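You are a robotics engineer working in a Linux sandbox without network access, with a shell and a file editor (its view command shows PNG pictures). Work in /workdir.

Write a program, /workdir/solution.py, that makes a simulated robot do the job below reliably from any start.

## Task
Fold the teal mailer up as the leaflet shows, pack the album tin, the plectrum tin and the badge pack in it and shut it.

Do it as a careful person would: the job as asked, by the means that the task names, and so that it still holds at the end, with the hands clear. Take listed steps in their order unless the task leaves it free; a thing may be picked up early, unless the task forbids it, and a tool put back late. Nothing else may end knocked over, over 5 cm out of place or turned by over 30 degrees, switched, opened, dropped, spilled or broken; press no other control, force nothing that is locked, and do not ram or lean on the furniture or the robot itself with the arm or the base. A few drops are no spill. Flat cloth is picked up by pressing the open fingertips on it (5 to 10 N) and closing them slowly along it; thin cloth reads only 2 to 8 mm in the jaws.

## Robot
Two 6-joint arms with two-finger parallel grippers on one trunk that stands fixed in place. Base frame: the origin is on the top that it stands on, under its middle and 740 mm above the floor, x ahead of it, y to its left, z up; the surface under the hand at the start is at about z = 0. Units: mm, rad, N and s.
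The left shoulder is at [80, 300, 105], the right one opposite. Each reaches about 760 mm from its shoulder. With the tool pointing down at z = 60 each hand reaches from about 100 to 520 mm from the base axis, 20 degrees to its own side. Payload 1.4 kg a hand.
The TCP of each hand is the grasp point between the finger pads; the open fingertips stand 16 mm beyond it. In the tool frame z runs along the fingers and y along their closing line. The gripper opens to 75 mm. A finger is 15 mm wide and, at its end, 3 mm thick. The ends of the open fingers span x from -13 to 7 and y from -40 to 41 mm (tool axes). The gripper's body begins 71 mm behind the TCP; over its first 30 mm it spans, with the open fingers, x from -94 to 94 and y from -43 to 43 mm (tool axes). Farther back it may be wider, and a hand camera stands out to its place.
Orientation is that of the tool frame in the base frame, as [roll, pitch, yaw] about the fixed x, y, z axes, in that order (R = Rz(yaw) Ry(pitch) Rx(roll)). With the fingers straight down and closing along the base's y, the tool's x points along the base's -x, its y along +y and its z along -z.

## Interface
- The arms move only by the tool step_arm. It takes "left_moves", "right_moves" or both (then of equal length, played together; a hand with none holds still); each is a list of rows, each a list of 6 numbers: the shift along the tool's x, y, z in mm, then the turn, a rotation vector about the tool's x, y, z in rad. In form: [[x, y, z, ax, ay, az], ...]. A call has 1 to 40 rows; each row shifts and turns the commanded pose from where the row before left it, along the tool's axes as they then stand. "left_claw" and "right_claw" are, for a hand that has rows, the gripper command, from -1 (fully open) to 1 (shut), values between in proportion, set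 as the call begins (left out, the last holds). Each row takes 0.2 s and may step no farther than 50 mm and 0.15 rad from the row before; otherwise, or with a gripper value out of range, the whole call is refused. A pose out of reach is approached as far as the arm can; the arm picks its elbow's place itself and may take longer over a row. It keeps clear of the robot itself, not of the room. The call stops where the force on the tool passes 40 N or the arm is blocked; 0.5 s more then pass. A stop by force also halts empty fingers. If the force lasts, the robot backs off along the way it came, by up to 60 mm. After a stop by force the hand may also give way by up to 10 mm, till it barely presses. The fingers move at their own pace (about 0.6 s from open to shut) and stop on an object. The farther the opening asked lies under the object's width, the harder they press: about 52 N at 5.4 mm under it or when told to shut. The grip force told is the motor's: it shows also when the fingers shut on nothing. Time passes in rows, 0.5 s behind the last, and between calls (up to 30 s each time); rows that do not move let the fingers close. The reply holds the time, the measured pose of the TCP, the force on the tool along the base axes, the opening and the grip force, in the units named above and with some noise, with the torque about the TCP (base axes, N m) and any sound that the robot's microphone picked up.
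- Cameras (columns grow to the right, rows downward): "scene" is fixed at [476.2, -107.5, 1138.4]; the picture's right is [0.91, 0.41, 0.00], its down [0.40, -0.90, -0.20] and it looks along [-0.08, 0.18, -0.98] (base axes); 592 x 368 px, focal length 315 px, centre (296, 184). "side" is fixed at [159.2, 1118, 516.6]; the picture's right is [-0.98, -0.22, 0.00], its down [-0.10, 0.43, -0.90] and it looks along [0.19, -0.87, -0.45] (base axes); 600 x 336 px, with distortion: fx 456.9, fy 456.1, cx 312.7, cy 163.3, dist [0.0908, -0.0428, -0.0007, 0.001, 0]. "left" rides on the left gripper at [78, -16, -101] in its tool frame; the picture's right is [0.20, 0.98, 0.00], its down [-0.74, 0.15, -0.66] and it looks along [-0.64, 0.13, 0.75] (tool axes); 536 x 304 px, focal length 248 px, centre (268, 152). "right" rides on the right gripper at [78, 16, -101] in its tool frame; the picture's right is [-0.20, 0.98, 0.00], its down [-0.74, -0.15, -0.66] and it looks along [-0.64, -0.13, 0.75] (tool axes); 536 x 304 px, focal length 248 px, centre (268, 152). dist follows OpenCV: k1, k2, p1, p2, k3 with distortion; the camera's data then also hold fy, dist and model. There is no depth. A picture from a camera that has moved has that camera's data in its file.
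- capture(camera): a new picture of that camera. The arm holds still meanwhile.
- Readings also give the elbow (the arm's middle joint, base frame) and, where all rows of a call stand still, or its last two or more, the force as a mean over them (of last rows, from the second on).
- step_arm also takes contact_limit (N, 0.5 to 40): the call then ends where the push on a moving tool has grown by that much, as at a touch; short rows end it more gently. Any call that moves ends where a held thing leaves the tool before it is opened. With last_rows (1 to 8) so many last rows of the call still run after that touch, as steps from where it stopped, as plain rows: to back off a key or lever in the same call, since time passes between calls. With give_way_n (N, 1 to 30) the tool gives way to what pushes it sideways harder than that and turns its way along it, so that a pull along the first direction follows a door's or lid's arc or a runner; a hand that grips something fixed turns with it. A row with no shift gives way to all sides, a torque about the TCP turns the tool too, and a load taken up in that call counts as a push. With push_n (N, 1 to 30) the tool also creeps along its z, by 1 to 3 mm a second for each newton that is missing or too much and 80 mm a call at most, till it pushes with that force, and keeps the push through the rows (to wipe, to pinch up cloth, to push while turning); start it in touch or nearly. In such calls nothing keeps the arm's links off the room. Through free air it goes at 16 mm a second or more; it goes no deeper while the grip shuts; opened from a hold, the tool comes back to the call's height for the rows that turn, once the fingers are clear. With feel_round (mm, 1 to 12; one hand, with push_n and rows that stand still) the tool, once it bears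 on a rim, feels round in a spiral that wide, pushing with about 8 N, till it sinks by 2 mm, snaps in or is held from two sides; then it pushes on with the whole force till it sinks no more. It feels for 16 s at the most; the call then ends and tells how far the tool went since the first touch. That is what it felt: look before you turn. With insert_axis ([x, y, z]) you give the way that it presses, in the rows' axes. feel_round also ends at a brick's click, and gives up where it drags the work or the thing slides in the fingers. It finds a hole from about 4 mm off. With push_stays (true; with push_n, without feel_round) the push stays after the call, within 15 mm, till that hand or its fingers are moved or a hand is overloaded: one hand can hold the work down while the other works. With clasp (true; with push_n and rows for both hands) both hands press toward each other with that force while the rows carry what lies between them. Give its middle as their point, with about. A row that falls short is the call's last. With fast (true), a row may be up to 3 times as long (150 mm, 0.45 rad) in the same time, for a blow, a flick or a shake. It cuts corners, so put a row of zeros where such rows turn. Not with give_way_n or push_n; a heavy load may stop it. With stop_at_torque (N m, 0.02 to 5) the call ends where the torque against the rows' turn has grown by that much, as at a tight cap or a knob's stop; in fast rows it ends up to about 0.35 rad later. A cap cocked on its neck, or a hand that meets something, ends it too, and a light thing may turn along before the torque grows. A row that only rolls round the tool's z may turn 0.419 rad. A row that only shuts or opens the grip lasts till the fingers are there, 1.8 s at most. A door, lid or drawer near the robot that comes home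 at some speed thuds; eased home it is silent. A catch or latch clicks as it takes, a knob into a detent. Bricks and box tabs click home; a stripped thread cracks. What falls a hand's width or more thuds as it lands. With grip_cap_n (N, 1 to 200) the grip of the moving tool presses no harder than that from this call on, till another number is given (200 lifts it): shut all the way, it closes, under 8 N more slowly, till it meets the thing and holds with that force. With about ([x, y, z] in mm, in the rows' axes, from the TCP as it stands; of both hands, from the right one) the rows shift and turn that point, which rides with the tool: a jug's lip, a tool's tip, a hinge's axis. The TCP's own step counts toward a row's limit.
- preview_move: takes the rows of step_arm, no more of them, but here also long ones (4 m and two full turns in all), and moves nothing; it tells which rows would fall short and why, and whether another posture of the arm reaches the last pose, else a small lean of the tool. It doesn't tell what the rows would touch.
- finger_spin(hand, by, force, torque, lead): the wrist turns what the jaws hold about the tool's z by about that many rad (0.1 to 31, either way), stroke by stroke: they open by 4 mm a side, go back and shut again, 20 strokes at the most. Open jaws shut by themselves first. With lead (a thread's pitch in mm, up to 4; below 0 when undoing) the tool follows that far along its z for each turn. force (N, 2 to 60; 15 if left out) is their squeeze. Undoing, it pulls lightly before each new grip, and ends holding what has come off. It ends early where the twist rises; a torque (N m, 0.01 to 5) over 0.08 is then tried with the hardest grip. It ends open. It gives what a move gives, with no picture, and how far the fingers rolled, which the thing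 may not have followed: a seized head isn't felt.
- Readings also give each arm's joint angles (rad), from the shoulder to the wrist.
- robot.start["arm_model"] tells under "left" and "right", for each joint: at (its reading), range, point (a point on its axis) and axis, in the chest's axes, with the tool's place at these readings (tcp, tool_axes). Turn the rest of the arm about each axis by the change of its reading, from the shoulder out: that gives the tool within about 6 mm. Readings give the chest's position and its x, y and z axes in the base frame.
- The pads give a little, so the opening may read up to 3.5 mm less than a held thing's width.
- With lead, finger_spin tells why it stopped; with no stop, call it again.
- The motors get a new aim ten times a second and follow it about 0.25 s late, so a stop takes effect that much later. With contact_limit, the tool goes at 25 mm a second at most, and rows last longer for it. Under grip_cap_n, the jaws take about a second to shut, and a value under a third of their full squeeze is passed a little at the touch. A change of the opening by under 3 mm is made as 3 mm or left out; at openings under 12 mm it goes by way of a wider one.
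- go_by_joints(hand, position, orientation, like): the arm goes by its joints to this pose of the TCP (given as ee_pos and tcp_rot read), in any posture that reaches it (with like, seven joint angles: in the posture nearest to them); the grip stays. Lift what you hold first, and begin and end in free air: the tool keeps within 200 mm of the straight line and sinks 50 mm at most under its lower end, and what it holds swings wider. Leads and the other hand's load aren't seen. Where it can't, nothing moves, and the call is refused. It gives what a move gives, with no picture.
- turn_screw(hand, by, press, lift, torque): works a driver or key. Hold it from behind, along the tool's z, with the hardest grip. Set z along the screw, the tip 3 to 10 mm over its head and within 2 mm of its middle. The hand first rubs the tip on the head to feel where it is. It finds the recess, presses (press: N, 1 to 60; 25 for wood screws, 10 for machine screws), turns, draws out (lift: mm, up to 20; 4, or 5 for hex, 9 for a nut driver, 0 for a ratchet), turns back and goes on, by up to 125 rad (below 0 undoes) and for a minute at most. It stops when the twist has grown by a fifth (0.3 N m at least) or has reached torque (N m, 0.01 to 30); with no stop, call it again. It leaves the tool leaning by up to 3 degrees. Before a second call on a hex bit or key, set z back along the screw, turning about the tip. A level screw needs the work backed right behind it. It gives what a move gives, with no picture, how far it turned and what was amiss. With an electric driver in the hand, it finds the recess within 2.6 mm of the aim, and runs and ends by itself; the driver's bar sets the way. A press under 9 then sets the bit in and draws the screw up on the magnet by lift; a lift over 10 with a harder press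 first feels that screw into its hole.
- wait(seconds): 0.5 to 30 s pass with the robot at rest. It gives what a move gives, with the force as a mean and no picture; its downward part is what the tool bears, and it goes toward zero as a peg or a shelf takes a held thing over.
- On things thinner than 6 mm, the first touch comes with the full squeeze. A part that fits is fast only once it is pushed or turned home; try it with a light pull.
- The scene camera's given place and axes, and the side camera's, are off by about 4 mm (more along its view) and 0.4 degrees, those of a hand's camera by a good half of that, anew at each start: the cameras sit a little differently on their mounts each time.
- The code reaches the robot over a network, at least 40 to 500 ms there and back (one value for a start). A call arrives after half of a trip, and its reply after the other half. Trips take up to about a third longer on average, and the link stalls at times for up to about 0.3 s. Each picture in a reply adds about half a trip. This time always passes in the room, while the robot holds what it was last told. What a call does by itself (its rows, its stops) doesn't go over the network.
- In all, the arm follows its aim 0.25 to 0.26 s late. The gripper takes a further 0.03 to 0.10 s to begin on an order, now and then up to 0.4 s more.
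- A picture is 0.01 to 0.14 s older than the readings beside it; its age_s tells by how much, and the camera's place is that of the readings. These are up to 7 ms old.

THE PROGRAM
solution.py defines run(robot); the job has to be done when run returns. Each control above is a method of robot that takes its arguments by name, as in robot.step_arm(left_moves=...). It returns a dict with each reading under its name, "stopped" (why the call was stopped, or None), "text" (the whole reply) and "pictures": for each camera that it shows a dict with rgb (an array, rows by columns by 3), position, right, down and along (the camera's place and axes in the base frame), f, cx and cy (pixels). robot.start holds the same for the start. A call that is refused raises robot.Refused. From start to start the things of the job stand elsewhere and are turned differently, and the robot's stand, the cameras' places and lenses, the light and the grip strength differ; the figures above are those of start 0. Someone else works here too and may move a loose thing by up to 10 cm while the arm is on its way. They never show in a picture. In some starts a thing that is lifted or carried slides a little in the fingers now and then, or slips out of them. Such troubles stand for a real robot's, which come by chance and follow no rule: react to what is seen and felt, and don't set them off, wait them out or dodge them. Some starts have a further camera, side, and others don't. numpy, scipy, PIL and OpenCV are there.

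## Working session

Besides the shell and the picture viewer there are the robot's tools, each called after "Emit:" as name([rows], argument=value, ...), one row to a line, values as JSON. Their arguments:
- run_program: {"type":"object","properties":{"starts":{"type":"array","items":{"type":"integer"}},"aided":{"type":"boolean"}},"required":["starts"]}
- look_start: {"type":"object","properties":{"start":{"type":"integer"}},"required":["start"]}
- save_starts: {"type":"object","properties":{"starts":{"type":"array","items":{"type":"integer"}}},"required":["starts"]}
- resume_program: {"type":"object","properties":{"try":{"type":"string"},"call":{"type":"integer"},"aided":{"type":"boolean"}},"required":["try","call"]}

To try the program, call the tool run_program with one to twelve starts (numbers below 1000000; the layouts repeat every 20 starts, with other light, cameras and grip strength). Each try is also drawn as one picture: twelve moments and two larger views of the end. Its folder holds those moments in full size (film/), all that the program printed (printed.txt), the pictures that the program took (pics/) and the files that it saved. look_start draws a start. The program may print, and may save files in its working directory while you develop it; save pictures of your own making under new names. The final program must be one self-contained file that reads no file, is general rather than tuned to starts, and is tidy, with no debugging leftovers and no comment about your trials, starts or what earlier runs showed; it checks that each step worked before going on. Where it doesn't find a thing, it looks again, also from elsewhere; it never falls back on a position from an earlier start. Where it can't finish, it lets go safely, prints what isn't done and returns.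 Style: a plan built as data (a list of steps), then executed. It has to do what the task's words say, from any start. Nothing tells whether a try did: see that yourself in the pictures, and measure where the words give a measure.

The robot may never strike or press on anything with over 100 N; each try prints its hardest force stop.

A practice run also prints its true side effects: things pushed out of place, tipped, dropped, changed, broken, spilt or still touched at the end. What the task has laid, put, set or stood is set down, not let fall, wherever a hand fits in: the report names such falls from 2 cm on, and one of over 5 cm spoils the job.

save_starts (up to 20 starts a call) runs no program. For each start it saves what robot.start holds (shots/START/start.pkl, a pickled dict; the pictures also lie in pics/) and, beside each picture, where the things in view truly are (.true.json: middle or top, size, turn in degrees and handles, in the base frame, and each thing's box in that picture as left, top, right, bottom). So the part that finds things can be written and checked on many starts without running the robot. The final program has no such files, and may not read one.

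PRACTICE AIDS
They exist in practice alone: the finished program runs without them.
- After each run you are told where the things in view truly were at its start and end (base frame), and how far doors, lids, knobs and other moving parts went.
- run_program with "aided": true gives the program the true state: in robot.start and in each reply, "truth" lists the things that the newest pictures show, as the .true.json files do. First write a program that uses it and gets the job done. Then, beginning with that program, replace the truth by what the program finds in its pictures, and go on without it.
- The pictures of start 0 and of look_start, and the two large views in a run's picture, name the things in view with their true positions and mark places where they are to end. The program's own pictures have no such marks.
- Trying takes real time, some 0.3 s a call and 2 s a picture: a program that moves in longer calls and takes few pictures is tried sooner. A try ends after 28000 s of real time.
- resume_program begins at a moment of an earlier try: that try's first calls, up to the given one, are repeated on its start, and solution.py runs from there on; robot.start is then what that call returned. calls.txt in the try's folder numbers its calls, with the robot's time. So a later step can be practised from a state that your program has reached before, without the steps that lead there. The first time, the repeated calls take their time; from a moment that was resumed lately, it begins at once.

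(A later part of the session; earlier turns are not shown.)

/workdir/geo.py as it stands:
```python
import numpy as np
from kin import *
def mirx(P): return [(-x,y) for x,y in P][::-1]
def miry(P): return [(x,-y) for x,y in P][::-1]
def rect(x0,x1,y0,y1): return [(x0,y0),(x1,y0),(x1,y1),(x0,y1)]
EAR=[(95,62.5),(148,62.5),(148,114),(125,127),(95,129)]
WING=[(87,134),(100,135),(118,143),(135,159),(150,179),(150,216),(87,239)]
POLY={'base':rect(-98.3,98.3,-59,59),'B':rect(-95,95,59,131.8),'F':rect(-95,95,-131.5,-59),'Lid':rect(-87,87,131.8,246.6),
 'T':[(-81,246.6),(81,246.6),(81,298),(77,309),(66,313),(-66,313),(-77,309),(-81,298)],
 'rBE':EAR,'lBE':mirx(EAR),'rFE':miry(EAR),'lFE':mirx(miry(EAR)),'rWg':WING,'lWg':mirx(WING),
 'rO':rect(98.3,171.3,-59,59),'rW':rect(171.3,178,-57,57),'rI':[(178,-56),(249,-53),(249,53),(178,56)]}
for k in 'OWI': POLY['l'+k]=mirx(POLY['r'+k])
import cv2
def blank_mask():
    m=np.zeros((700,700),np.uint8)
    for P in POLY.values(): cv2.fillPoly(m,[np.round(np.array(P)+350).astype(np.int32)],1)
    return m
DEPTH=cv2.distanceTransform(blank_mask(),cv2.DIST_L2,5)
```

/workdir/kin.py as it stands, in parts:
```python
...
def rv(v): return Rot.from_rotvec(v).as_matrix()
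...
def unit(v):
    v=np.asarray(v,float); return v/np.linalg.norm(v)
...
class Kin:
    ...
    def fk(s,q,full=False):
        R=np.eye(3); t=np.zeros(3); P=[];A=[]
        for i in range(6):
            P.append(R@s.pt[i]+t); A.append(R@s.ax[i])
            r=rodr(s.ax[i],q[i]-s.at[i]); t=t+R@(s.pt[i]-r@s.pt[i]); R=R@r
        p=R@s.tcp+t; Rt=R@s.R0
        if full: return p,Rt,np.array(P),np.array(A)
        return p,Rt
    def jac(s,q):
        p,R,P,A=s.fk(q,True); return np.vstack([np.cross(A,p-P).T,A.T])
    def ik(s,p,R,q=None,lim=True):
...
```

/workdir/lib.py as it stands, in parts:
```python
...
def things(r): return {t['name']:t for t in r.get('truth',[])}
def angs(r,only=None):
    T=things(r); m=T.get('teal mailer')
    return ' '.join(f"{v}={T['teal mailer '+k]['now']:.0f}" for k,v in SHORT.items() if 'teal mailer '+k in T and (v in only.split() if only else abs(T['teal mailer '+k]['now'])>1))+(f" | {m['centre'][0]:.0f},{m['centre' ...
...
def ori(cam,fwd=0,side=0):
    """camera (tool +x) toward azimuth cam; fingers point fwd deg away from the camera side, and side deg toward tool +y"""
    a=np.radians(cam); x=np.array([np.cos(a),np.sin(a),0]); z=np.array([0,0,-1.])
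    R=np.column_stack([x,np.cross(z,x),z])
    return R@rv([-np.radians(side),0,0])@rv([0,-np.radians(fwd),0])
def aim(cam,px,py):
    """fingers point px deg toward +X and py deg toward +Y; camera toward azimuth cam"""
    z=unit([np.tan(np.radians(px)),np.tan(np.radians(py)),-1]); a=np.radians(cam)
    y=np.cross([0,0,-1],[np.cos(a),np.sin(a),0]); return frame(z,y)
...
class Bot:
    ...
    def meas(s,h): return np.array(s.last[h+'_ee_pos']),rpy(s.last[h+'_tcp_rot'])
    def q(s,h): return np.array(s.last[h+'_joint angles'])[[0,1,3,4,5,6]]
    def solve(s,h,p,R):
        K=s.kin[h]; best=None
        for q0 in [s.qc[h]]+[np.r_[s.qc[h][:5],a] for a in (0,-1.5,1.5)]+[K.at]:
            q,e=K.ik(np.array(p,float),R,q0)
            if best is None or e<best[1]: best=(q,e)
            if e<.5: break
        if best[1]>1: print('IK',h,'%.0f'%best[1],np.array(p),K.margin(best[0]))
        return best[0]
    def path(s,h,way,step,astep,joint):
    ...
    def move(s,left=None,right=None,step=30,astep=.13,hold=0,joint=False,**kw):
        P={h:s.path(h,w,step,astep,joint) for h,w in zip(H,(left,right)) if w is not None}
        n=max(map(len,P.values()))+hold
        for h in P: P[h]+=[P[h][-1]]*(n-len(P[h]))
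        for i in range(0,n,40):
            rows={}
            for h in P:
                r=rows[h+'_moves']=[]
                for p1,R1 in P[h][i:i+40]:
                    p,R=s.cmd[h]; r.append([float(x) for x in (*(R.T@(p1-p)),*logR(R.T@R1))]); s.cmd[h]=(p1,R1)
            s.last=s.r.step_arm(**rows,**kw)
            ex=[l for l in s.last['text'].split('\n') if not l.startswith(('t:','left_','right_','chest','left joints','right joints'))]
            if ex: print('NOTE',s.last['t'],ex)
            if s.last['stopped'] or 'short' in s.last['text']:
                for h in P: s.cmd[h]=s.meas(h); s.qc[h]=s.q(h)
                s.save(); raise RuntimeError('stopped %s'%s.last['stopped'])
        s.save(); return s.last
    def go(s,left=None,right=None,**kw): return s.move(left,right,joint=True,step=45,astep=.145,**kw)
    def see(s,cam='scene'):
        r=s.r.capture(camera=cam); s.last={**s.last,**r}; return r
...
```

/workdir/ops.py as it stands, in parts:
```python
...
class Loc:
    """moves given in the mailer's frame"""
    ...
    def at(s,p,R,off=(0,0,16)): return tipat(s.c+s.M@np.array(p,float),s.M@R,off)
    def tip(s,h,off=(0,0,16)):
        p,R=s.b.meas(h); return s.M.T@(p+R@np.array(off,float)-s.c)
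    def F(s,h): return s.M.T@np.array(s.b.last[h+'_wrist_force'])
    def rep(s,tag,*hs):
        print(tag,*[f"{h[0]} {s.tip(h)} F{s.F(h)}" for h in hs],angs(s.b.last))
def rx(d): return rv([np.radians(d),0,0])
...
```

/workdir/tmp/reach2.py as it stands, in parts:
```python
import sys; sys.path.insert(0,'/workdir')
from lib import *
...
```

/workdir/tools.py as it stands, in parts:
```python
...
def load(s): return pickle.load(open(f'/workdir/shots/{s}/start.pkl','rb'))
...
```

Emit:
resume_program(try="015_start0", call=51, aided=true)

```text
start 0: the program ran to its end; ended at 110 s after 28 calls; force stops 0; side effects: mo box left side is still touched; picture: runs/018_start0/film.png
truly, at the start (base frame, mm): teal mailer middle [213.0, 84.0, 2.0], turned -88.0 degrees; album tin middle [390.0, -226.0, 8.0], turned -145.0 degrees; teal mailer inside top [217.0, 84.0, 3.0], turned -88.0 degrees; plectrum tin middle [542.0, -287.0, 8.0], turned -101.0 degrees; badge pack middle [487.0, -135.0, 8.0], turned 1.0 degrees; teal mailer left lid wing middle [398.0, 205.0, 2.0], turned to 0.0 degrees (shut 90.0, open 0.0); teal mailer left back ear middle [302.0, 209.0, 2.0], turned to 0.0 degrees (shut 90.0, open 0.0); teal mailer left inner wall middle [205.0, 298.0, 2.0], turned to 0.0 degrees (shut 90.0, open 0.0); teal mailer left wall top middle [206.0, 259.0, 2.0], turned to 0.0 degrees (shut 90.0, open 0.0); teal mailer lid middle [402.0, 91.0, 2.0], turned to -0.0 degrees (shut 90.0, open 0.0); teal mailer left outer wall middle [208.0, 219.0, 2.0], turned to -0.0 degrees (shut 90.0, open 0.0); teal mailer tuck flap middle [492.0, 94.0, 2.0], turned to -0.0 degrees (shut 90.0, open 0.0); teal mailer back wall middle [308.0, 87.0,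 2.0], turned to -0.0 degrees (shut 90.0, open 0.0); teal mailer right inner wall middle [220.0, -130.0, 2.0], turned to 0.0 degrees (shut 90.0, open 0.0); teal mailer right lid wing middle [406.0, -23.0, 2.0], turned to 0.0 degrees (shut 90.0, open 0.0); teal mailer right wall top middle [219.0, -91.0, 2.0], turned to 0.0 degrees (shut 90.0, open 0.0)
truly, at the end (base frame, mm): teal mailer middle [343.0, -87.0, 2.0], turned -3.0 degrees; album tin middle [231.0, -420.0, 8.0], turned -180.0 degrees; teal mailer inside top [343.0, -83.0, 3.0], turned -3.0 degrees; plectrum tin middle [437.0, -417.0, 8.0], turned -177.0 degrees; badge pack middle [333.0, -421.0, 8.0], turned 0.0 degrees; teal mailer left wall top middle [168.0, -78.0, 1.0], turned to 1.2 degrees (shut 90.0, open 0.0); teal mailer left outer wall middle [208.0, -80.0, 1.0], turned to -0.1 degrees (shut 90.0, open 0.0); teal mailer left inner wall middle [129.0, -76.0, 2.0], turned to 0.0 degrees (shut 90.0, open 0.0); teal mailer lid middle [352.0, 102.0, 2.0], turned to -0.0 degrees (shut 90.0, open 0.0); teal mailer left front ear middle [216.0, -175.0, 2.0], turned to 0.1 degrees (shut 90.0, open 0.0); teal mailer back wall middle [348.0, 9.0, 2.0], turned to 0.0 degrees (shut 90.0, open 0.0); teal mailer left back ear middle [226.0, 13.0, 2.0], turned to 0.1 degrees (shut 90.0, open 0.0); teal mailer tuck flap middle [357.0, 192.0, 2.0], turned to 0.1 degrees (shut 90.0, open 0.0); teal mailer right lid wing middle [467.0, 96.0, 2.0], turned to 0.2 degrees (shut 90.0, open 0.0); teal mailer left lid wing middle [238.0, 108.0, 2.0], turned to 0.1 degrees (shut 90.0, open 0.0); teal mailer right back ear middle [469.0, 1.0, 2.0], turned to 0.2 degrees (shut 90.0, open 0.0)
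truly, parts that move: teal mailer left lid wing turns from 90 (shut) to 0 (open) degrees: 0 at the start, 0 to 0.1 on the way, 0.1 at the end; teal mailer left back ear turns from 90 (shut) to 0 (open) degrees: 0 at the start, 0 to 0.1 on the way, 0.1 at the end; teal mailer left inner wall turns from 90 (shut) to 0 (open) degrees: 0 at the start, 0 to 0 on the way, 0 at the end; teal mailer left wall top turns from 90 (shut) to 0 (open) degrees: 0 at the start, 0 to 1.2 on the way, 1.2 at the end; teal mailer lid turns from 90 (shut) to 0 (open) degrees: -0 at the start, -0 to -0 on the way, -0 at the end; teal mailer left outer wall turns from 90 (shut) to 0 (open) degrees: -0 at the start, -0.1 to -0 on the way, -0.1 at the end; teal mailer tuck flap turns from 90 (shut) to 0 (open) degrees: -0 at the start, -0 to 0.1 on the way, 0.1 at the end; teal mailer back wall turns from 90 (shut) to 0 (open) degrees: -0 at the start, -0 to -0 on the way, 0 at the end
down l [  1.  337.1  -1.8] F[ 1.6 -0.7  4. ] r [  0.2 213.5   3.3] F[ 3.6  0.2 10.4]  | 342,-87,2 -3 t0
push l [  1.9 314.1  -1.5] F[-1.9 10.2  7.3] r [  0.2 213.5   3.2] F[ 1.  -1.3  9.3]  | 342,-87,2 -3 t0
lift l [  0.3 274.1  34.5] F[-1.3  0.7 -2.9]  | 342,-87,2 -3 t0
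rest l [  5.4 336.3  39.8] F[ 4.3 -0.1  0. ]  | 342,-87,2 -3 t0
in l [  0.3 332.2   9.8] F[2.2 2.9 1.4] lW=1 | 342,-87,2 -3 t0
(0, 285, 8) l [ -1.8 286.4   3.9] F[ 3.6  3.  -1.5] lW=1 | 342,-87,2 -3 t0
(0, 255, 22) l [ -1.2 258.   17.6] F[ 4.   2.5 -1.1] lW=1 | 342,-87,2 -3 t0
(0, 210, 34) l [ -2.1 211.8  29.6] F[ 2.7  1.2 -1. ] lW=1 | 342,-87,2 -3 t0
(0, 160, 36) l [ -1.1 161.   32.6] F[ 4.2  0.8 -0.6] lW=1 | 342,-87,2 -3 t0
(0, 105, 32) l [ -1.3 106.6  34.8] F[0.3 0.3 0.9] lW=1 | 342,-87,2 -3 t0
50 l [-5.3 98.1 36.5] F[-3.4  2.2 -1.5] lW=1 | 342,-87,2 -3 t0
70 l [-4.9 83.9 44.2] F[-2.2  0.5 -2.2] lW=1 | 342,-87,2 -3 t0
90 l [-4.7 66.  52.4] F[-3.9  1.7  0.2] lW=1 | 342,-87,2 -3 t0
110 l [-4.3 48.  52.5] F[-3.6  1.9  0.6] lW=1 | 342,-87,2 -3 t0
130 l [-5.3 32.4 44.4] F[-3.1  2.4  0.9] lW=1 | 342,-87,2 -3 t0
145 l [-5.1 22.8 35.2] F[-6.   3.8  0.6] lW=1 | 342,-87,2 -3 t0
160 l [-4.5 14.7 23.7] F[-2.   2.8  0.6] lW=1 | 342,-87,2 -3 t0
rest l [ -0.7 159.5  71.8] F[ 2.  -1.2 -0.9] lW=1 | 343,-87,2 -3 t0
lW=1 | 343,-87,2 -3 t0
```

```bash
cd /workdir; cat > solution.py <<'E'
import sys
sys.path.insert(0,'/workdir')
from ops import *
def run(robot):
    b=Bot(robot,'015'); L=Loc(b); at=L.at
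    RH=rx(-10)@ori(170)
    b.go(left=[at((-40,40,40),RH)],left_claw=1); b.move(left=[at((-40,40,-36),RH)],step=10); L.rep('hold','left')
    A=lambda: things(b.last)['teal mailer front wall']['now']
    for op,t,over in [(1,6,35),(1,12,35),(1,20,35),(1,12,55),(1,20,55),(0,10,35),(0,18,55),(1,28,55)]:
        L=Loc(b); at=L.at
        R=rx(t)@ori(180); 
        off=np.array([0,-37.5 if op else 3,16]); 
        if (R@[0,1,0])[1]<0: off[1]*=-1
        P=lambda y,z: at((-40,y,z),R,off)
        b.go(right=[P(-143,30)],right_claw=-1 if op else 1); b.move(right=[P(-143,-10)],step=10); z0=L.tip('right',off)[2]
        b.move(right=[P(-131.5+over,z0-4)],step=10); s=f'{op} {t} {over} z0 {z0:.1f} tip {L.tip("right",off)} F{L.F("right")}'
        b.move(right=[P(-131.5+over,z0+6)],step=3); s+=f' a={A()}'
        b.move(right=[P(-131.5+over,z0+19)],step=5); Rm=L.M.T@b.meas('right')[1]
        s+=f' tip {L.tip("right",off)} F{L.F("right")} tilt {np.degrees(np.arcsin(Rm[1,2])):.0f} a={A()}'
        for i in range(4):
            b.last=robot.wait(seconds=1); s+=f' {A()}'
        print(s)
        b.move(right=[P(-150,20)],step=20)
    print(angs(b.see()))
E
```

```text
(no output)
```

Emit:
resume_program(try="015_start0", call=51, aided=true)

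```text
start 0: the program crashed; ended at 143 s after 53 calls; force stops 0; side effects: mo box is still touched; mo box front is still touched; picture: runs/019_start0/film.png
truly, at the start (base frame, mm): teal mailer middle [213.0, 84.0, 2.0], turned -88.0 degrees; album tin middle [390.0, -226.0, 8.0], turned -145.0 degrees; teal mailer inside top [217.0, 84.0, 3.0], turned -88.0 degrees; plectrum tin middle [542.0, -287.0, 8.0], turned -101.0 degrees; badge pack middle [487.0, -135.0, 8.0], turned 1.0 degrees; teal mailer left lid wing middle [398.0, 205.0, 2.0], turned to 0.0 degrees (shut 90.0, open 0.0); teal mailer left back ear middle [302.0, 209.0, 2.0], turned to 0.0 degrees (shut 90.0, open 0.0); teal mailer left inner wall middle [205.0, 298.0, 2.0], turned to 0.0 degrees (shut 90.0, open 0.0); teal mailer left wall top middle [206.0, 259.0, 2.0], turned to 0.0 degrees (shut 90.0, open 0.0); teal mailer lid middle [402.0, 91.0, 2.0], turned to -0.0 degrees (shut 90.0, open 0.0); teal mailer left outer wall middle [208.0, 219.0, 2.0], turned to -0.0 degrees (shut 90.0, open 0.0); teal mailer tuck flap middle [492.0, 94.0, 2.0], turned to -0.0 degrees (shut 90.0, open 0.0); teal mailer back wall middle [308.0, 87.0, 2.0], turned to -0.0 degrees (shut 90.0, open 0.0); teal mailer right inner wall middle [220.0, -130.0, 2.0], turned to 0.0 degrees (shut 90.0, open 0.0); teal mailer right lid wing middle [406.0, -23.0, 2.0], turned to 0.0 degrees (shut 90.0, open 0.0); teal mailer right wall top middle [219.0, -91.0, 2.0], turned to 0.0 degrees (shut 90.0, open 0.0)
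truly, at the end (base frame, mm): teal mailer middle [340.0, -91.0, 3.0], turned -4.0 degrees; album tin middle [231.0, -420.0, 8.0], turned -180.0 degrees; teal mailer inside top [340.0, -87.0, 4.0], turned -4.0 degrees; plectrum tin middle [437.0, -417.0, 8.0], turned -177.0 degrees; badge pack middle [333.0, -421.0, 8.0], turned 0.0 degrees; teal mailer front wall middle [333.0, -186.0, 5.0], turned to 0.8 degrees (shut 90.0, open 0.0); teal mailer back wall middle [347.0, 5.0, 2.0], turned to 1.2 degrees (shut 90.0, open 0.0); teal mailer left front ear middle [212.0, -176.0, 5.0], turned to 0.1 degrees (shut 90.0, open 0.0); teal mailer left back ear middle [226.0, 12.0, 2.0], turned to 0.1 degrees (shut 90.0, open 0.0); teal mailer left outer wall middle [205.0, -81.0, 3.0], turned to 0.2 degrees (shut 90.0, open 0.0); teal mailer lid middle [354.0, 98.0, 2.0], turned to 0.2 degrees (shut 90.0, open 0.0); teal mailer left lid wing middle [240.0, 106.0, 2.0], turned to 0.0 degrees (shut 90.0, open 0.0); teal mailer left wall top middle [166.0, -78.0, 3.0], turned to -0.0 degrees (shut 90.0, open 0.0); teal mailer right back ear middle [468.0, -6.0, 2.0], turned to 0.2 degrees (shut 90.0, open 0.0); teal mailer right front ear middle [455.0, -193.0, 5.0], turned to 0.2 degrees (shut 90.0, open 0.0); teal mailer right outer wall middle [475.0, -100.0, 3.0], turned to 0.1 degrees (shut 90.0, open 0.0)
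truly, parts that move: teal mailer left lid wing turns from 90 (shut) to 0 (open) degrees: 0 at the start, 0 to 0.1 on the way, 0 at the end; teal mailer left back ear turns from 90 (shut) to 0 (open) degrees: 0 at the start, 0 to 0.1 on the way, 0.1 at the end; teal mailer left inner wall turns from 90 (shut) to 0 (open) degrees: 0 at the start, 0 to 0 on the way, 0 at the end; teal mailer left wall top turns from 90 (shut) to 0 (open) degrees: 0 at the start, 0 to 0 on the way, -0 at the end; teal mailer lid turns from 90 (shut) to 0 (open) degrees: -0 at the start, -0 to 0.2 on the way, 0.2 at the end; teal mailer left outer wall turns from 90 (shut) to 0 (open) degrees: -0 at the start, -0 to 0.4 on the way, 0.2 at the end; teal mailer tuck flap turns from 90 (shut) to 0 (open) degrees: -0 at the start, -0 to -0 on the way, 0 at the end; teal mailer back wall turns from 90 (shut) to 0 (open) degrees: -0 at the start, -0 to 3.6 on the way, 1.2 at the end
hold l [-38.4  40.9   3.8] F[ 3.7  0.2 18.1]  | 341,-92,2 -3 t0
1 6 35 z0 -0.0 tip [ -40.8 -131.8    3.3] F[ -0.7 -12.5   4.7] a=2.1 tip [ -40.6 -131.2   15.8] F[ 0.2 -8.1 -3.1] tilt -2 a=2.6 2.6 2.6 2.6 2.6
1 12 35 z0 -0.6 tip [ -41.2 -131.5    0.1] F[-2.7 -9.   4.4] a=0.6 tip [ -41.2 -131.7   11. ] F[ 0.6 -7.4 -4.1] tilt 4 a=1.8 1.8 1.8 1.8 1.8
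1 20 35 z0 -0.8 tip [ -40.4 -131.2   -0.2] F[ -3.2 -11.8   7.7] a=0.7 tip [ -40.7 -131.2    8.7] F[-0.3 -9.2 -2. ] tilt 12 a=1.6 1.6 1.6 1.6 1.6
1 12 55 z0 -0.5 tip [ -40.3 -130.1    0.9] F[ -0.5 -15.2   5. ] a=1.5 tip [ -42.3 -129.    11.2] F[  2.6 -11.2  -3.1] tilt -0 a=1.9 1.9 1.9 1.9 1.9
NOTE 143.1 ['right hand out of reach, approached as far as the arm can: row 3 (row 3: the arm would meet the other arm; short by 4.0 mm and 0.0 rad)']
Traceback (most recent call last):
  File "solution.py", line 18, in run
    b.move(right=[P(-131.5+over,z0+19)],step=5); Rm=L.M.T@b.meas('right')[1]
    ~~~~~~^^^^^^^^^^^^^^^^^^^^^^^^^^^^^^^^^^^^^
  File "/workdir/lib.py", line 90, in move
    s.save(); raise RuntimeError('stopped %s'%s.last['stopped'])
              ^^^^^^^^^^^^^^^^^^^^^^^^^^^^^^^^^^^^^^^^^^^^^^^^^^
RuntimeError: stopped None
```

```bash
cd /workdir; cat > solution.py <<'E'
import sys
sys.path.insert(0,'/workdir')
from ops import *
def run(robot):
    b=Bot(robot,'015'); L=Loc(b); at=L.at
    RH=rx(-28)@ori(170)
    A=lambda: things(b.last)['teal mailer front wall']['now']
    b.go(left=[at((-40,-22,40),RH)],left_claw=1); b.move(left=[at((-40,-22,0),RH),at((-40,-22-14,-40),RH)],step=10); L.rep('hold','left')
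    for op,t,t2,over in [(1,12,12,40),(1,22,22,40),(1,18,6,40),(0,12,12,40),(0,20,20,40),(0,12,26,40)]:
        L=Loc(b); at=L.at
        off=np.array([0,-37.5 if op else 3,16]); 
        P=lambda y,z,t: at((-40,y,z),rx(t)@ori(180),off)
        b.go(right=[P(-143,30,t)],right_claw=-1 if op else 1); b.move(right=[P(-143,-10,t)],step=10); z0=L.tip('right',off)[2]
        b.move(right=[P(-131.5+over,z0-4,t)],step=10); s=f'{op} {t} {t2} z0 {z0:.1f} tip {L.tip("right",off)} F{L.F("right")}'
        b.move(right=[P(-131.5+over,z0+6,t)],step=3); s+=f' a={A()}'
        b.move(right=[P(-131.5+over,z0+21,t2)],step=4); Rm=L.M.T@b.meas('right')[1]
        s+=f' tip {L.tip("right",off)} tilt {np.degrees(np.arcsin(Rm[1,2])):.0f} {angs(b.last)}\n    '
        for o in (34,28,22,17,12,8):
            s+=f' {A()}/{L.F("right")[1]:.1f}/{L.F("right")[2]:.1f}'
            if A()<2: break
            b.move(right=[P(-131.5+o,z0+21,t2)])
        print(s)
        b.move(right=[P(-150,20,t)],step=20)
    print(angs(b.see()))
E
```

```text
(no output)
```

Emit:
resume_program(try="015_start0", call=51, aided=true)

```text
start 0: the program ran to its end; ended at 135 s after 53 calls; force stops 0; side effects: mo box is still touched; picture: runs/020_start0/film.png
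truly, at the start (base frame, mm): teal mailer middle [213.0, 84.0, 2.0], turned -88.0 degrees; album tin middle [390.0, -226.0, 8.0], turned -145.0 degrees; teal mailer inside top [217.0, 84.0, 3.0], turned -88.0 degrees; plectrum tin middle [542.0, -287.0, 8.0], turned -101.0 degrees; badge pack middle [487.0, -135.0, 8.0], turned 1.0 degrees; teal mailer left lid wing middle [398.0, 205.0, 2.0], turned to 0.0 degrees (shut 90.0, open 0.0); teal mailer left back ear middle [302.0, 209.0, 2.0], turned to 0.0 degrees (shut 90.0, open 0.0); teal mailer left inner wall middle [205.0, 298.0, 2.0], turned to 0.0 degrees (shut 90.0, open 0.0); teal mailer left wall top middle [206.0, 259.0, 2.0], turned to 0.0 degrees (shut 90.0, open 0.0); teal mailer lid middle [402.0, 91.0, 2.0], turned to -0.0 degrees (shut 90.0, open 0.0); teal mailer left outer wall middle [208.0, 219.0, 2.0], turned to -0.0 degrees (shut 90.0, open 0.0); teal mailer tuck flap middle [492.0, 94.0, 2.0], turned to -0.0 degrees (shut 90.0, open 0.0); teal mailer back wall middle [308.0, 87.0, 2.0], turned to -0.0 degrees (shut 90.0, open 0.0); teal mailer right inner wall middle [220.0, -130.0, 2.0], turned to 0.0 degrees (shut 90.0, open 0.0); teal mailer right lid wing middle [406.0, -23.0, 2.0], turned to 0.0 degrees (shut 90.0, open 0.0); teal mailer right wall top middle [219.0, -91.0, 2.0], turned to 0.0 degrees (shut 90.0, open 0.0)
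truly, at the end (base frame, mm): teal mailer middle [343.0, -116.0, 2.0], turned -2.0 degrees; album tin middle [231.0, -420.0, 8.0], turned -180.0 degrees; teal mailer inside top [343.0, -112.0, 3.0], turned -2.0 degrees; plectrum tin middle [437.0, -417.0, 8.0], turned -177.0 degrees; badge pack middle [333.0, -421.0, 8.0], turned 0.0 degrees; teal mailer front wall middle [339.0, -211.0, 2.0], turned to 0.5 degrees (shut 90.0, open 0.0); teal mailer back wall middle [347.0, -20.0, 2.0], turned to 0.0 degrees (shut 90.0, open 0.0); teal mailer left front ear middle [218.0, -205.0, 2.0], turned to 0.1 degrees (shut 90.0, open 0.0); teal mailer left outer wall middle [208.0, -110.0, 2.0], turned to 0.1 degrees (shut 90.0, open 0.0); teal mailer left back ear middle [226.0, -17.0, 2.0], turned to 0.1 degrees (shut 90.0, open 0.0); teal mailer left wall top middle [168.0, -109.0, 2.0], turned to 0.0 degrees (shut 90.0, open 0.0); teal mailer right outer wall middle [478.0, -121.0, 2.0], turned to 0.0 degrees (shut 90.0, open 0.0); teal mailer right front ear middle [461.0, -215.0, 2.0], turned to 0.2 degrees (shut 90.0, open 0.0); teal mailer right back ear middle [468.0, -26.0, 2.0], turned to 0.2 degrees (shut 90.0, open 0.0); teal mailer left inner wall middle [129.0, -107.0, 2.0], turned to 0.0 degrees (shut 90.0, open 0.0); teal mailer lid middle [351.0, 74.0, 2.0], turned to -0.0 degrees (shut 90.0, open 0.0)
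truly, parts that move: teal mailer left lid wing turns from 90 (shut) to 0 (open) degrees: 0 at the start, 0 to 0.1 on the way, 0.1 at the end; teal mailer left back ear turns from 90 (shut) to 0 (open) degrees: 0 at the start, 0 to 0.1 on the way, 0.1 at the end; teal mailer left inner wall turns from 90 (shut) to 0 (open) degrees: 0 at the start, 0 to 0 on the way, 0 at the end; teal mailer left wall top turns from 90 (shut) to 0 (open) degrees: 0 at the start, 0 to 0 on the way, 0 at the end; teal mailer lid turns from 90 (shut) to 0 (open) degrees: -0 at the start, -0.1 to -0 on the way, -0 at the end; teal mailer left outer wall turns from 90 (shut) to 0 (open) degrees: -0 at the start, -0 to 0.1 on the way, 0.1 at the end; teal mailer tuck flap turns from 90 (shut) to 0 (open) degrees: -0 at the start, -0 to -0 on the way, 0 at the end; teal mailer back wall turns from 90 (shut) to 0 (open) degrees: -0 at the start, -0 to -0 on the way, 0 at the end
hold l [-33.2 -42.5   7.8] F[-3.4  9.2 13.6]  | 343,-113,2 -2 t0
1 12 12 z0 -0.4 tip [ -40.7 -130.9    0.2] F[ -2.2 -12.    2.2] a=1.7 tip [-46.  -98.   15.9] tilt 10  | 343,-114,2 -2 t0
     0.1/-0.4/-1.7
1 22 22 z0 -1.0 tip [ -39.7 -129.9   -0.3] F[ -0.2 -10.4  10.2] a=0.0 tip [ -39.7 -129.7   10.1] tilt 13 F=8 | 343,-115,2 -2 t0
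     7.6/-8.8/-3.8 0.0/-0.7/-2.1
1 18 6 z0 -0.6 tip [ -38.9 -130.5    0.1] F[ -2.8 -10.6   5.4] a=0.3 tip [-40.9 -94.9  23. ] tilt 6  | 343,-115,2 -2 t0
     0.0/-4.3/-0.4
0 12 12 z0 -1.1 tip [ -40.2 -128.8   -0.8] F[ -2.6 -13.2   6.5] a=0.0 tip [ -40.3 -128.7    7.9] tilt 3 F=6 | 343,-116,2 -2 t0
     6.5/-9.3/-2.3 7.2/-5.6/-2.8 8.1/-3.3/-4.1 0.0/-0.5/-2.0
0 20 20 z0 -0.8 tip [ -37.2 -128.4   -0.8] F[  0.4 -14.   11.5] a=0.0 tip [ -37.5 -128.3    5.1] tilt 11 F=4 | 343,-116,2 -2 t0
     4.0/-10.4/-3.2 4.6/-7.2/-3.1 0.6/-0.8/-2.3
0 12 26 z0 -1.0 tip [ -39. -129.   -1.] F[ -1.2 -11.5   7.4] a=0.2 tip [ -39.5 -127.8    5.7] tilt 15 F=5 | 343,-115,2 -2 t0
     5.4/-7.4/-1.0 0.5/-0.3/0.0
 | 343,-116,2 -2 t0
```

```bash
cd /workdir
python - <<'E'
s=open('/workdir/lib.py').read()
s=s.replace("""            s.last=s.r.step_arm(**rows,**kw)
""","""            s.last=s.r.step_arm(**rows,**kw)
            with open('data.pkl','ab') as f_: pickle.dump([(h,s.cmd[h],s.meas(h),s.q(h),s.last[h+'_wrist_force'],s.last[h+'_wrist_torque']) for h in P],f_)
""")
open('/workdir/lib.py','w').write(s)
E
cat > solution.py <<'E'
import sys
sys.path.insert(0,'/workdir')
from ops import *
def run(robot):
    b=Bot(robot,'015'); L=Loc(b); at=L.at
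    RH=rx(20)@ori(-170)
    RP=lambda t: rx(-t)@ori(180)
    b.go(right=[at((0,205,40),RH)],left=[at((0,330,40),RP(10))],right_claw=1,left_claw=1)
    b.move(right=[at((0,205,2),RH)],left=[at((0,330,-9),RP(10))],step=10)
    b.move(right=[at((0,198,-38),RH)],step=10); L.rep('down','left','right')
    b.move(left=[at((0,313-44,-6),RP(10))],step=10); L.rep('push','left','right')
    b.move(left=[at((0,313-44,6),RP(10))],step=3); L.rep('unload','left')
    for y,z,t in [(268,22,9),(265,38,6),(260,52,2)]:
        b.move(left=[at((0,y,z),RP(t))],step=4); L.rep('lift','left')
    b.move(left=[at((0,335,45),RP(10))],step=15); L.rep('rest','left')
    b.move(right=[at((0,205,2),RH),at((0,205,50),RH)])
    RH=aim(-100,6,15)
    b.go(right=[at((-150,-10,40),RH)]); b.move(right=[at((-150,-15,-25),RH)],step=10)
    RP=RP(52)
    b.go(left=[at((0,345,30),RP)]); b.move(left=[at((0,330,6),RP)]); L.rep('in','left')
    for p in [(0,285,8),(0,255,22),(0,210,34),(0,160,36),(0,105,32)]:
        b.move(left=[at(p,RP)],step=12); L.rep(p,'left')
    for a in (50,70,90,110,130,145,160):
        t=np.radians(a); b.move(left=[at((0,59+52*np.cos(t)+4*np.sin(t),1.5+52*np.sin(t)-4*np.cos(t)),RP)],step=12); L.rep(a,'left')
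        if a in(90,160): b.see('side')
    b.move(left=[at((0,60,60),RP),at((0,160,80),RP)],step=15); L.rep('rest','left')
    b.see('side'); print(angs(b.see()))
E
```

```text
(no output)
```

Emit:
resume_program(try="015_start0", call=51, aided=true)

```text
start 0: the program crashed; ended at 88 s after 9 calls; force stops 0; side effects: mo box lid is still touched; picture: runs/021_start0/film.png
truly, at the start (base frame, mm): teal mailer middle [213.0, 84.0, 2.0], turned -88.0 degrees; album tin middle [390.0, -226.0, 8.0], turned -145.0 degrees; teal mailer inside top [217.0, 84.0, 3.0], turned -88.0 degrees; plectrum tin middle [542.0, -287.0, 8.0], turned -101.0 degrees; badge pack middle [487.0, -135.0, 8.0], turned 1.0 degrees; teal mailer left lid wing middle [398.0, 205.0, 2.0], turned to 0.0 degrees (shut 90.0, open 0.0); teal mailer left back ear middle [302.0, 209.0, 2.0], turned to 0.0 degrees (shut 90.0, open 0.0); teal mailer left inner wall middle [205.0, 298.0, 2.0], turned to 0.0 degrees (shut 90.0, open 0.0); teal mailer left wall top middle [206.0, 259.0, 2.0], turned to 0.0 degrees (shut 90.0, open 0.0); teal mailer lid middle [402.0, 91.0, 2.0], turned to -0.0 degrees (shut 90.0, open 0.0); teal mailer left outer wall middle [208.0, 219.0, 2.0], turned to -0.0 degrees (shut 90.0, open 0.0); teal mailer tuck flap middle [492.0, 94.0, 2.0], turned to -0.0 degrees (shut 90.0, open 0.0); teal mailer back wall middle [308.0, 87.0, 2.0], turned to -0.0 degrees (shut 90.0, open 0.0); teal mailer right inner wall middle [220.0, -130.0, 2.0], turned to 0.0 degrees (shut 90.0, open 0.0); teal mailer right lid wing middle [406.0, -23.0, 2.0], turned to 0.0 degrees (shut 90.0, open 0.0); teal mailer right wall top middle [219.0, -91.0, 2.0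], turned to 0.0 degrees (shut 90.0, open 0.0)
truly, at the end (base frame, mm): teal mailer middle [341.0, -92.0, 2.0], turned -3.0 degrees; album tin middle [231.0, -420.0, 8.0], turned -180.0 degrees; teal mailer inside top [342.0, -88.0, 3.0], turned -3.0 degrees; plectrum tin middle [437.0, -417.0, 8.0], turned -177.0 degrees; badge pack middle [333.0, -421.0, 8.0], turned 0.0 degrees; teal mailer lid middle [351.0, 97.0, 2.0], turned to 0.0 degrees (shut 90.0, open 0.0); teal mailer tuck flap middle [356.0, 187.0, 2.0], turned to 1.3 degrees (shut 90.0, open 0.0); teal mailer back wall middle [346.0, 3.0, 2.0], turned to -0.1 degrees (shut 90.0, open 0.0); teal mailer left lid wing middle [237.0, 103.0, 2.0], turned to 0.1 degrees (shut 90.0, open 0.0); teal mailer right lid wing middle [466.0, 91.0, 2.0], turned to 0.2 degrees (shut 90.0, open 0.0); teal mailer left back ear middle [225.0, 8.0, 2.0], turned to 0.0 degrees (shut 90.0, open 0.0); teal mailer right back ear middle [468.0, -5.0, 2.0], turned to 0.2 degrees (shut 90.0, open 0.0); teal mailer left outer wall middle [207.0, -85.0, 2.0], turned to 0.0 degrees (shut 90.0, open 0.0); teal mailer right outer wall middle [476.0, -99.0, 2.0], turned to -0.0 degrees (shut 90.0, open 0.0); teal mailer left wall top middle [167.0, -83.0, 2.0], turned to 0.0 degrees (shut 90.0, open 0.0); teal mailer right wall top middle [516.0, -101.0, 2.0], turned to 0.1 degrees (shut 90.0, open 0.0)
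truly, parts that move: teal mailer left lid wing turns from 90 (shut) to 0 (open) degrees: 0 at the start, 0 to 0.1 on the way, 0.1 at the end; teal mailer left back ear turns from 90 (shut) to 0 (open) degrees: 0 at the start, 0 to 0 on the way, 0 at the end; teal mailer left inner wall turns from 90 (shut) to 0 (open) degrees: 0 at the start, 0 to 0 on the way, 0 at the end; teal mailer left wall top turns from 90 (shut) to 0 (open) degrees: 0 at the start, 0 to 0 on the way, 0 at the end; teal mailer lid turns from 90 (shut) to 0 (open) degrees: -0 at the start, -0 to 0.1 on the way, 0 at the end; teal mailer left outer wall turns from 90 (shut) to 0 (open) degrees: -0 at the start, -0 to -0 on the way, 0 at the end; teal mailer tuck flap turns from 90 (shut) to 0 (open) degrees: -0 at the start, -0 to 12.1 on the way, 1.3 at the end; teal mailer back wall turns from 90 (shut) to 0 (open) degrees: -0 at the start, -0.1 to -0 on the way, -0.1 at the end
down l [  1.4 331.7  -1.9] F[1.  1.4 4.3] r [ -0.5 206.7   2.6] F[ 4.1 -0.4 15.1]  | 341,-92,2 -3 t0
push l [  1.  308.2  -1.3] F[-2.4 10.7  5.5] r [ -0.5 206.6   2.6] F[ 2.5  0.1 12.7]  | 341,-92,2 -3 t0
unload l [  0.5 308.3   1. ] F[-3.5  9.6 -1.6] T=1 | 341,-92,2 -3 t0
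lift l [  0.1 306.7  14. ] F[ 2.   8.2 -2.1] T=12 | 341,-92,2 -3 t0
lift l [ -0.9 269.6  32.1] F[-1.4  0.9 -1.9] T=1 | 341,-92,2 -3 t0
NOTE 88.3 ['left hand out of reach, approached as far as the arm can: row 2 (row 2: the arm would meet the other arm; short by 3.0 mm and 0.017 rad)']
Traceback (most recent call last):
  File "solution.py", line 14, in run
    b.move(left=[at((0,y,z),RP(t))],step=4); L.rep('lift','left')
    ~~~~~~^^^^^^^^^^^^^^^^^^^^^^^^^^^^^^^^^
  File "/workdir/lib.py", line 91, in move
    s.save(); raise RuntimeError('stopped %s'%s.last['stopped'])
              ^^^^^^^^^^^^^^^^^^^^^^^^^^^^^^^^^^^^^^^^^^^^^^^^^^
RuntimeError: stopped None
```

```bash
cd /workdir; cat > tmp/fitk.py <<'E'
import sys; sys.path.insert(0,'/workdir')
from lib import *
np.set_printoptions(precision=2)
am=pickle.load(open('shots/0/start.pkl','rb'))['arm_model']
K={h:Kin(am[h]) for h in H}
rows=[]
for fn in sorted(glob.glob('runs/*/data.pkl')):
    f=open(fn,'rb')
    while True:
        try: rows+=pickle.load(f)
        except EOFError: break
X=[];Y=[]
for h,cmd,meas,q,F,T in rows:
    qc,e=K[h].ik(*cmd,q); qm,e2=K[h].ik(*meas,q)
    tau=K[h].jac(qm).T@np.r_[np.array(F)/1000,T]
    X.append(qm-qc);Y.append(tau)
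    if len(rows)<20: print(h[0],np.degrees(qm-qc),tau,np.degrees(qm-q))
X=np.array(X);Y=np.array(Y)
for j in range(6):
    k=(X[:,j]@Y[:,j])/(X[:,j]@X[:,j]); print(j,k,np.std(Y[:,j]-k*X[:,j]),np.std(Y[:,j]))
E
python tmp/fitk.py
```

```text
l [-0.1  -1.    0.85 -0.7   0.3  -0.7 ] [ 0.06  0.21  0.8   0.5   0.12 -0.  ] [ 0.02 -0.   -0.02  0.04 -0.07 -0.05]
r [ 0.2   0.05 -0.95  0.14  0.39 -0.2 ] [ 1.19  1.86  3.75  3.09 -0.17 -0.47] [-0.07 -0.07  0.11 -0.05  0.1   0.01]
l [-0.07 -0.82 -0.76  1.12  0.3  -0.61] [ 0.2  -1.87 -1.72 -0.22 -0.2   0.01] [ 0.04  0.15 -0.05  0.07  0.03  0.03]
r [ 0.22 -0.6  -1.11  0.87  0.4  -0.01] [-0.62 -0.93 -1.2  -0.71  0.13  0.09] [ 0.07  0.03 -0.01  0.   -0.   -0.03]
r [-0.39 -2.94 -2.92  3.53 -3.1   0.5 ] [-1.86 -7.21 -4.78 -0.93 -0.44  0.26] [ 0.01 -0.06  0.05 -0.02 -0.04 -0.05]
l [-2.35 -1.58  0.22  2.04  7.48 -2.95] [-2.99 -1.26  0.29  1.16  1.6  -0.54] [-0.04  0.03 -0.01  0.07 -0.   -0.02]
l [-2.1  -0.69  1.35  0.21  7.92 -2.98] [-2.62  0.77  1.9   1.04  1.55 -0.47] [-0.07  0.04 -0.01  0.08 -0.03 -0.05]
l [-2.03  0.19  1.07  0.43  7.8  -2.89] [-2.52  0.51  0.22 -0.25  1.59 -0.46] [-0.05  0.05  0.02  0.02 -0.06 -0.09]
l [ 0.01  0.47  0.69 -0.54  1.27 -0.44] [-0.09  0.59  0.8   0.24  0.21 -0.1 ] [-0.07  0.08 -0.04  0.13 -0.01 -0.06]
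l [-2.67 -0.28  4.9  -4.99 -2.91 -2.93] [-0.03  0.86  1.01  0.17  0.24 -0.14] [-0.05 -0.01  0.04 -0.05 -0.02  0.02]
0 49.488435837777544 1.0630496165542624 1.374332616557064
1 101.59624843129404 1.2467714994400803 2.4336811362442456
2 32.117045884928245 1.8686934650054825 2.1739738032987104
3 -3.3012477236946856 1.0893062427525075 1.1006824079294026
4 10.760304500676224 0.27250339301509746 0.7572458324936274
5 8.001675011475514 0.18865334692867908 0.26844161719900955
```

```bash
cd /workdir; cat >> tmp/fitk.py <<'E'
for kk in ([80,80,80,10,10,10],[80,80,80,40,10,10],[80,80,80,20,10,10]):
  print(kk)
  for h,cmd,meas,q,F,T in rows[3:9]:
    qc,e=K[h].ik(*cmd,q); qm,e2=K[h].ik(*meas,q)
    J=K[h].jac(qm); r=meas[1]@[0,0,16]; Jt=(J[:3]+np.cross(J[3:].T,r).T)/1000
    A=Jt.T/np.array(kk)[:,None]; f=np.linalg.lstsq(A,qm-qc,rcond=None)[0]
    print(h[0],f,F,T,'res',np.degrees(qm-qc-A@f))
E
python tmp/fitk.py | tail -21
```

```text
[80, 80, 80, 10, 10, 10]
r [ 0.24 -1.46  2.41] [2.8, 1.8, 1.6] [-0.09, 0.03, 0.0] res [ 0.6   0.17 -0.79  0.11  0.24  0.14]
r [-1.41 -4.77 11.38] [4.1, -0.6, 15.1] [-0.17, 0.09, -0.01] res [ 0.19  0.65 -1.45  0.23  0.15  0.41]
l [1.09 7.91 5.2 ] [-1.8, 10.8, 5.5] [-0.01, -0.05, -0.08] res [-0.6  -0.55  0.77 -0.13 -0.36 -1.  ]
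l [ 1.44  7.72 -0.82] [-3.0, 9.8, -1.6] [0.03, -0.16, -0.04] res [-0.36 -0.88  1.14 -0.18 -0.32 -1.01]
l [ 1.09  7.58 -2.59] [2.4, 8.1, -2.1] [0.14, -0.11, -0.09] res [-0.36 -0.39  0.52 -0.1  -0.3  -0.95]
l [ 0.13  0.78 -3.1 ] [-1.3, 1.0, -1.9] [0.05, -0.08, -0.05] res [ 0.19 -0.19  0.2  -0.03  0.   -0.17]
[80, 80, 80, 40, 10, 10]
r [-0.02 -1.88  2.57] [2.8, 1.8, 1.6] [-0.09, 0.03, 0.0] res [ 0.61  0.2  -0.85  0.52  0.26  0.21]
r [-3.36 -8.19 12.71] [4.1, -0.6, 15.1] [-0.17, 0.09, -0.01] res [ 0.32  0.83 -1.96  1.48  0.31  1.  ]
l [-2.86  9.09  8.79] [-1.8, 10.8, 5.5] [-0.01, -0.05, -0.08] res [-0.59 -0.12  0.23 -0.21 -0.32 -0.8 ]
l [-0.18  8.19  0.64] [-3.0, 9.8, -1.6] [0.03, -0.16, -0.04] res [-0.36 -0.71  0.92 -0.58 -0.3  -0.93]
l [-0.26  7.97 -1.43] [2.4, 8.1, -2.1] [0.14, -0.11, -0.09] res [-0.35 -0.25  0.34 -0.28 -0.29 -0.88]
l [ 0.67  0.56 -3.51] [-1.3, 1.0, -1.9] [0.05, -0.08, -0.05] res [ 0.19 -0.25  0.28 -0.18 -0.01 -0.22]
[80, 80, 80, 20, 10, 10]
r [ 0.04 -1.78  2.53] [2.8, 1.8, 1.6] [-0.09, 0.03, 0.0] res [ 0.61  0.19 -0.84  0.25  0.26  0.19]
r [-2.42 -6.55 12.07] [4.1, -0.6, 15.1] [-0.17, 0.09, -0.01] res [ 0.26  0.74 -1.71  0.61  0.23  0.72]
l [-0.25  8.31  6.42] [-1.8, 10.8, 5.5] [-0.01, -0.05, -0.08] res [-0.59 -0.41  0.58 -0.2  -0.35 -0.93]
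l [ 1.03  7.84 -0.45] [-3.0, 9.8, -1.6] [0.03, -0.16, -0.04] res [-0.36 -0.84  1.08 -0.34 -0.31 -0.99]
l [ 0.69  7.69 -2.25] [2.4, 8.1, -2.1] [0.14, -0.11, -0.09] res [-0.36 -0.35  0.47 -0.18 -0.3  -0.93]
l [ 0.37  0.68 -3.28] [-1.3, 1.0, -1.9] [0.05, -0.08, -0.05] res [ 0.19 -0.22  0.24 -0.08 -0.   -0.19]
```

```bash
cd /workdir; cat >> lib.py <<'E'
KJ=np.array([80,80,80,10,10,10.])
def loaded(b,h,pose,F,off=(0,0,16)):
    """commanded pose that puts the tool at pose while its tip pushes with F"""
    p,R=pose; K=b.kin[h]; q=b.solve(h,p,R); J=K.jac(q); Jt=(J[:3]+np.cross(J[3:].T,R@np.array(off,float)).T)/1000
    return K.fk(q+Jt.T@np.array(F,float)/KJ)
E
cat >> ops.py <<'E'
Z=np.array([0,0,1.])
def lean(u,t,cam):
    """fingers point t deg toward horizontal direction u"""
    return rv(np.cross(-Z,unit(u))*np.radians(t))@ori(cam)
def hold(L,h,p,R,N=22,claw=1):
    b=L.b; p=np.array([p[0],p[1],3.]); b.go(**{h:[L.at(p+40*Z,R)],h+'_claw':claw})
    b.move(**{h:[L.at(p+2*Z,R),loaded(b,h,L.at(p,R),-N*Z)]},step=10); b.st[h+'_up']=[L.at(p+3*Z,R),L.at(p+45*Z,R)]
def unhold(L,h): L.b.move(**{h:L.b.st[h+'_up']},step=20)
def edge_lift(L,h,hinge,u,length,cam,N,tilts,name,angles=(8,14,20,26,32,40)):
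    b=L.b; hinge=np.array(hinge,float); u=np.array(u,float); e=hinge+u*length
    R=lambda t: lean(-u,t,cam)
    P=lambda p,t,F: loaded(b,h,L.at(p,R(t)),L.M@np.array(F,float))
    t0,t1=tilts
    b.go(**{h:[L.at(e+15*u+35*Z,R(t0))],h+'_claw':1}); b.move(**{h:[P(e+15*u-3*Z,t0,-5*Z)]},step=10); z0=L.tip(h)[2]
    A=lambda: things(b.last)['teal mailer '+name]['now']
    b.move(**{h:[P(e+3*u+z0*Z,t0,-N*u-3*Z)]},step=10); s=f'{name} N{N} {tilts} z0 {z0:.1f} d {(L.tip(h)-e)@u:.1f} a0 {A()} F{L.F(h)}'
    b.move(**{h:[P(e+3*u+(z0+3)*Z,t0,-N*u+2*Z)]},step=3); s+=f' | {A()}'
    for a in angles:
        c,n=np.cos(np.radians(a)),np.sin(np.radians(a)); v=u*c+Z*n; w=Z*c-u*n
        b.move(**{h:[P(hinge+v*length+3*u+z0*Z,t0+(t1-t0)*a/40,-N*v+w*(1.5+.08*a))]},step=4)
        d=np.linalg.norm(L.tip(h)-hinge)-length; s+=f' | {a}: {A()} d{d:.0f}'
        if d<-15: break
    b.move(**{h:[L.at(e+20*u+(L.tip(h)[2]+3)*Z,R(t0))]},step=15)
    print(s,'rest',A(),angs(b.last).split('|')[1]); return A()
E
cat > solution.py <<'E'
import sys
sys.path.insert(0,'/workdir')
from ops import *
def run(robot):
    b=Bot(robot,'015'); L=Loc(b)
    hold(L,'right',(0,200),lean([0,1,0],25,-170),24); L.rep('hold','right')
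    for i in range(3):
        if edge_lift(L,'left',(0,246.6,0),(0,1,0),66.4,180,13,(3,3),'tuck flap')>8: break
    unhold(L,'right'); b.go(right=[L.at((-40,-150,60),ori(180))]); L=Loc(b)
    hold(L,'left',(-40,-25),lean([0,-1,0],28,170),24); L.rep('hold','left')
    for i in range(3):
        if edge_lift(L,'right',(-40,-59,0),(0,-1,0),72.5,180,13,(3,-8),'front wall')>8: break
    print(angs(b.see()))
E
```

```text
(no output)
```

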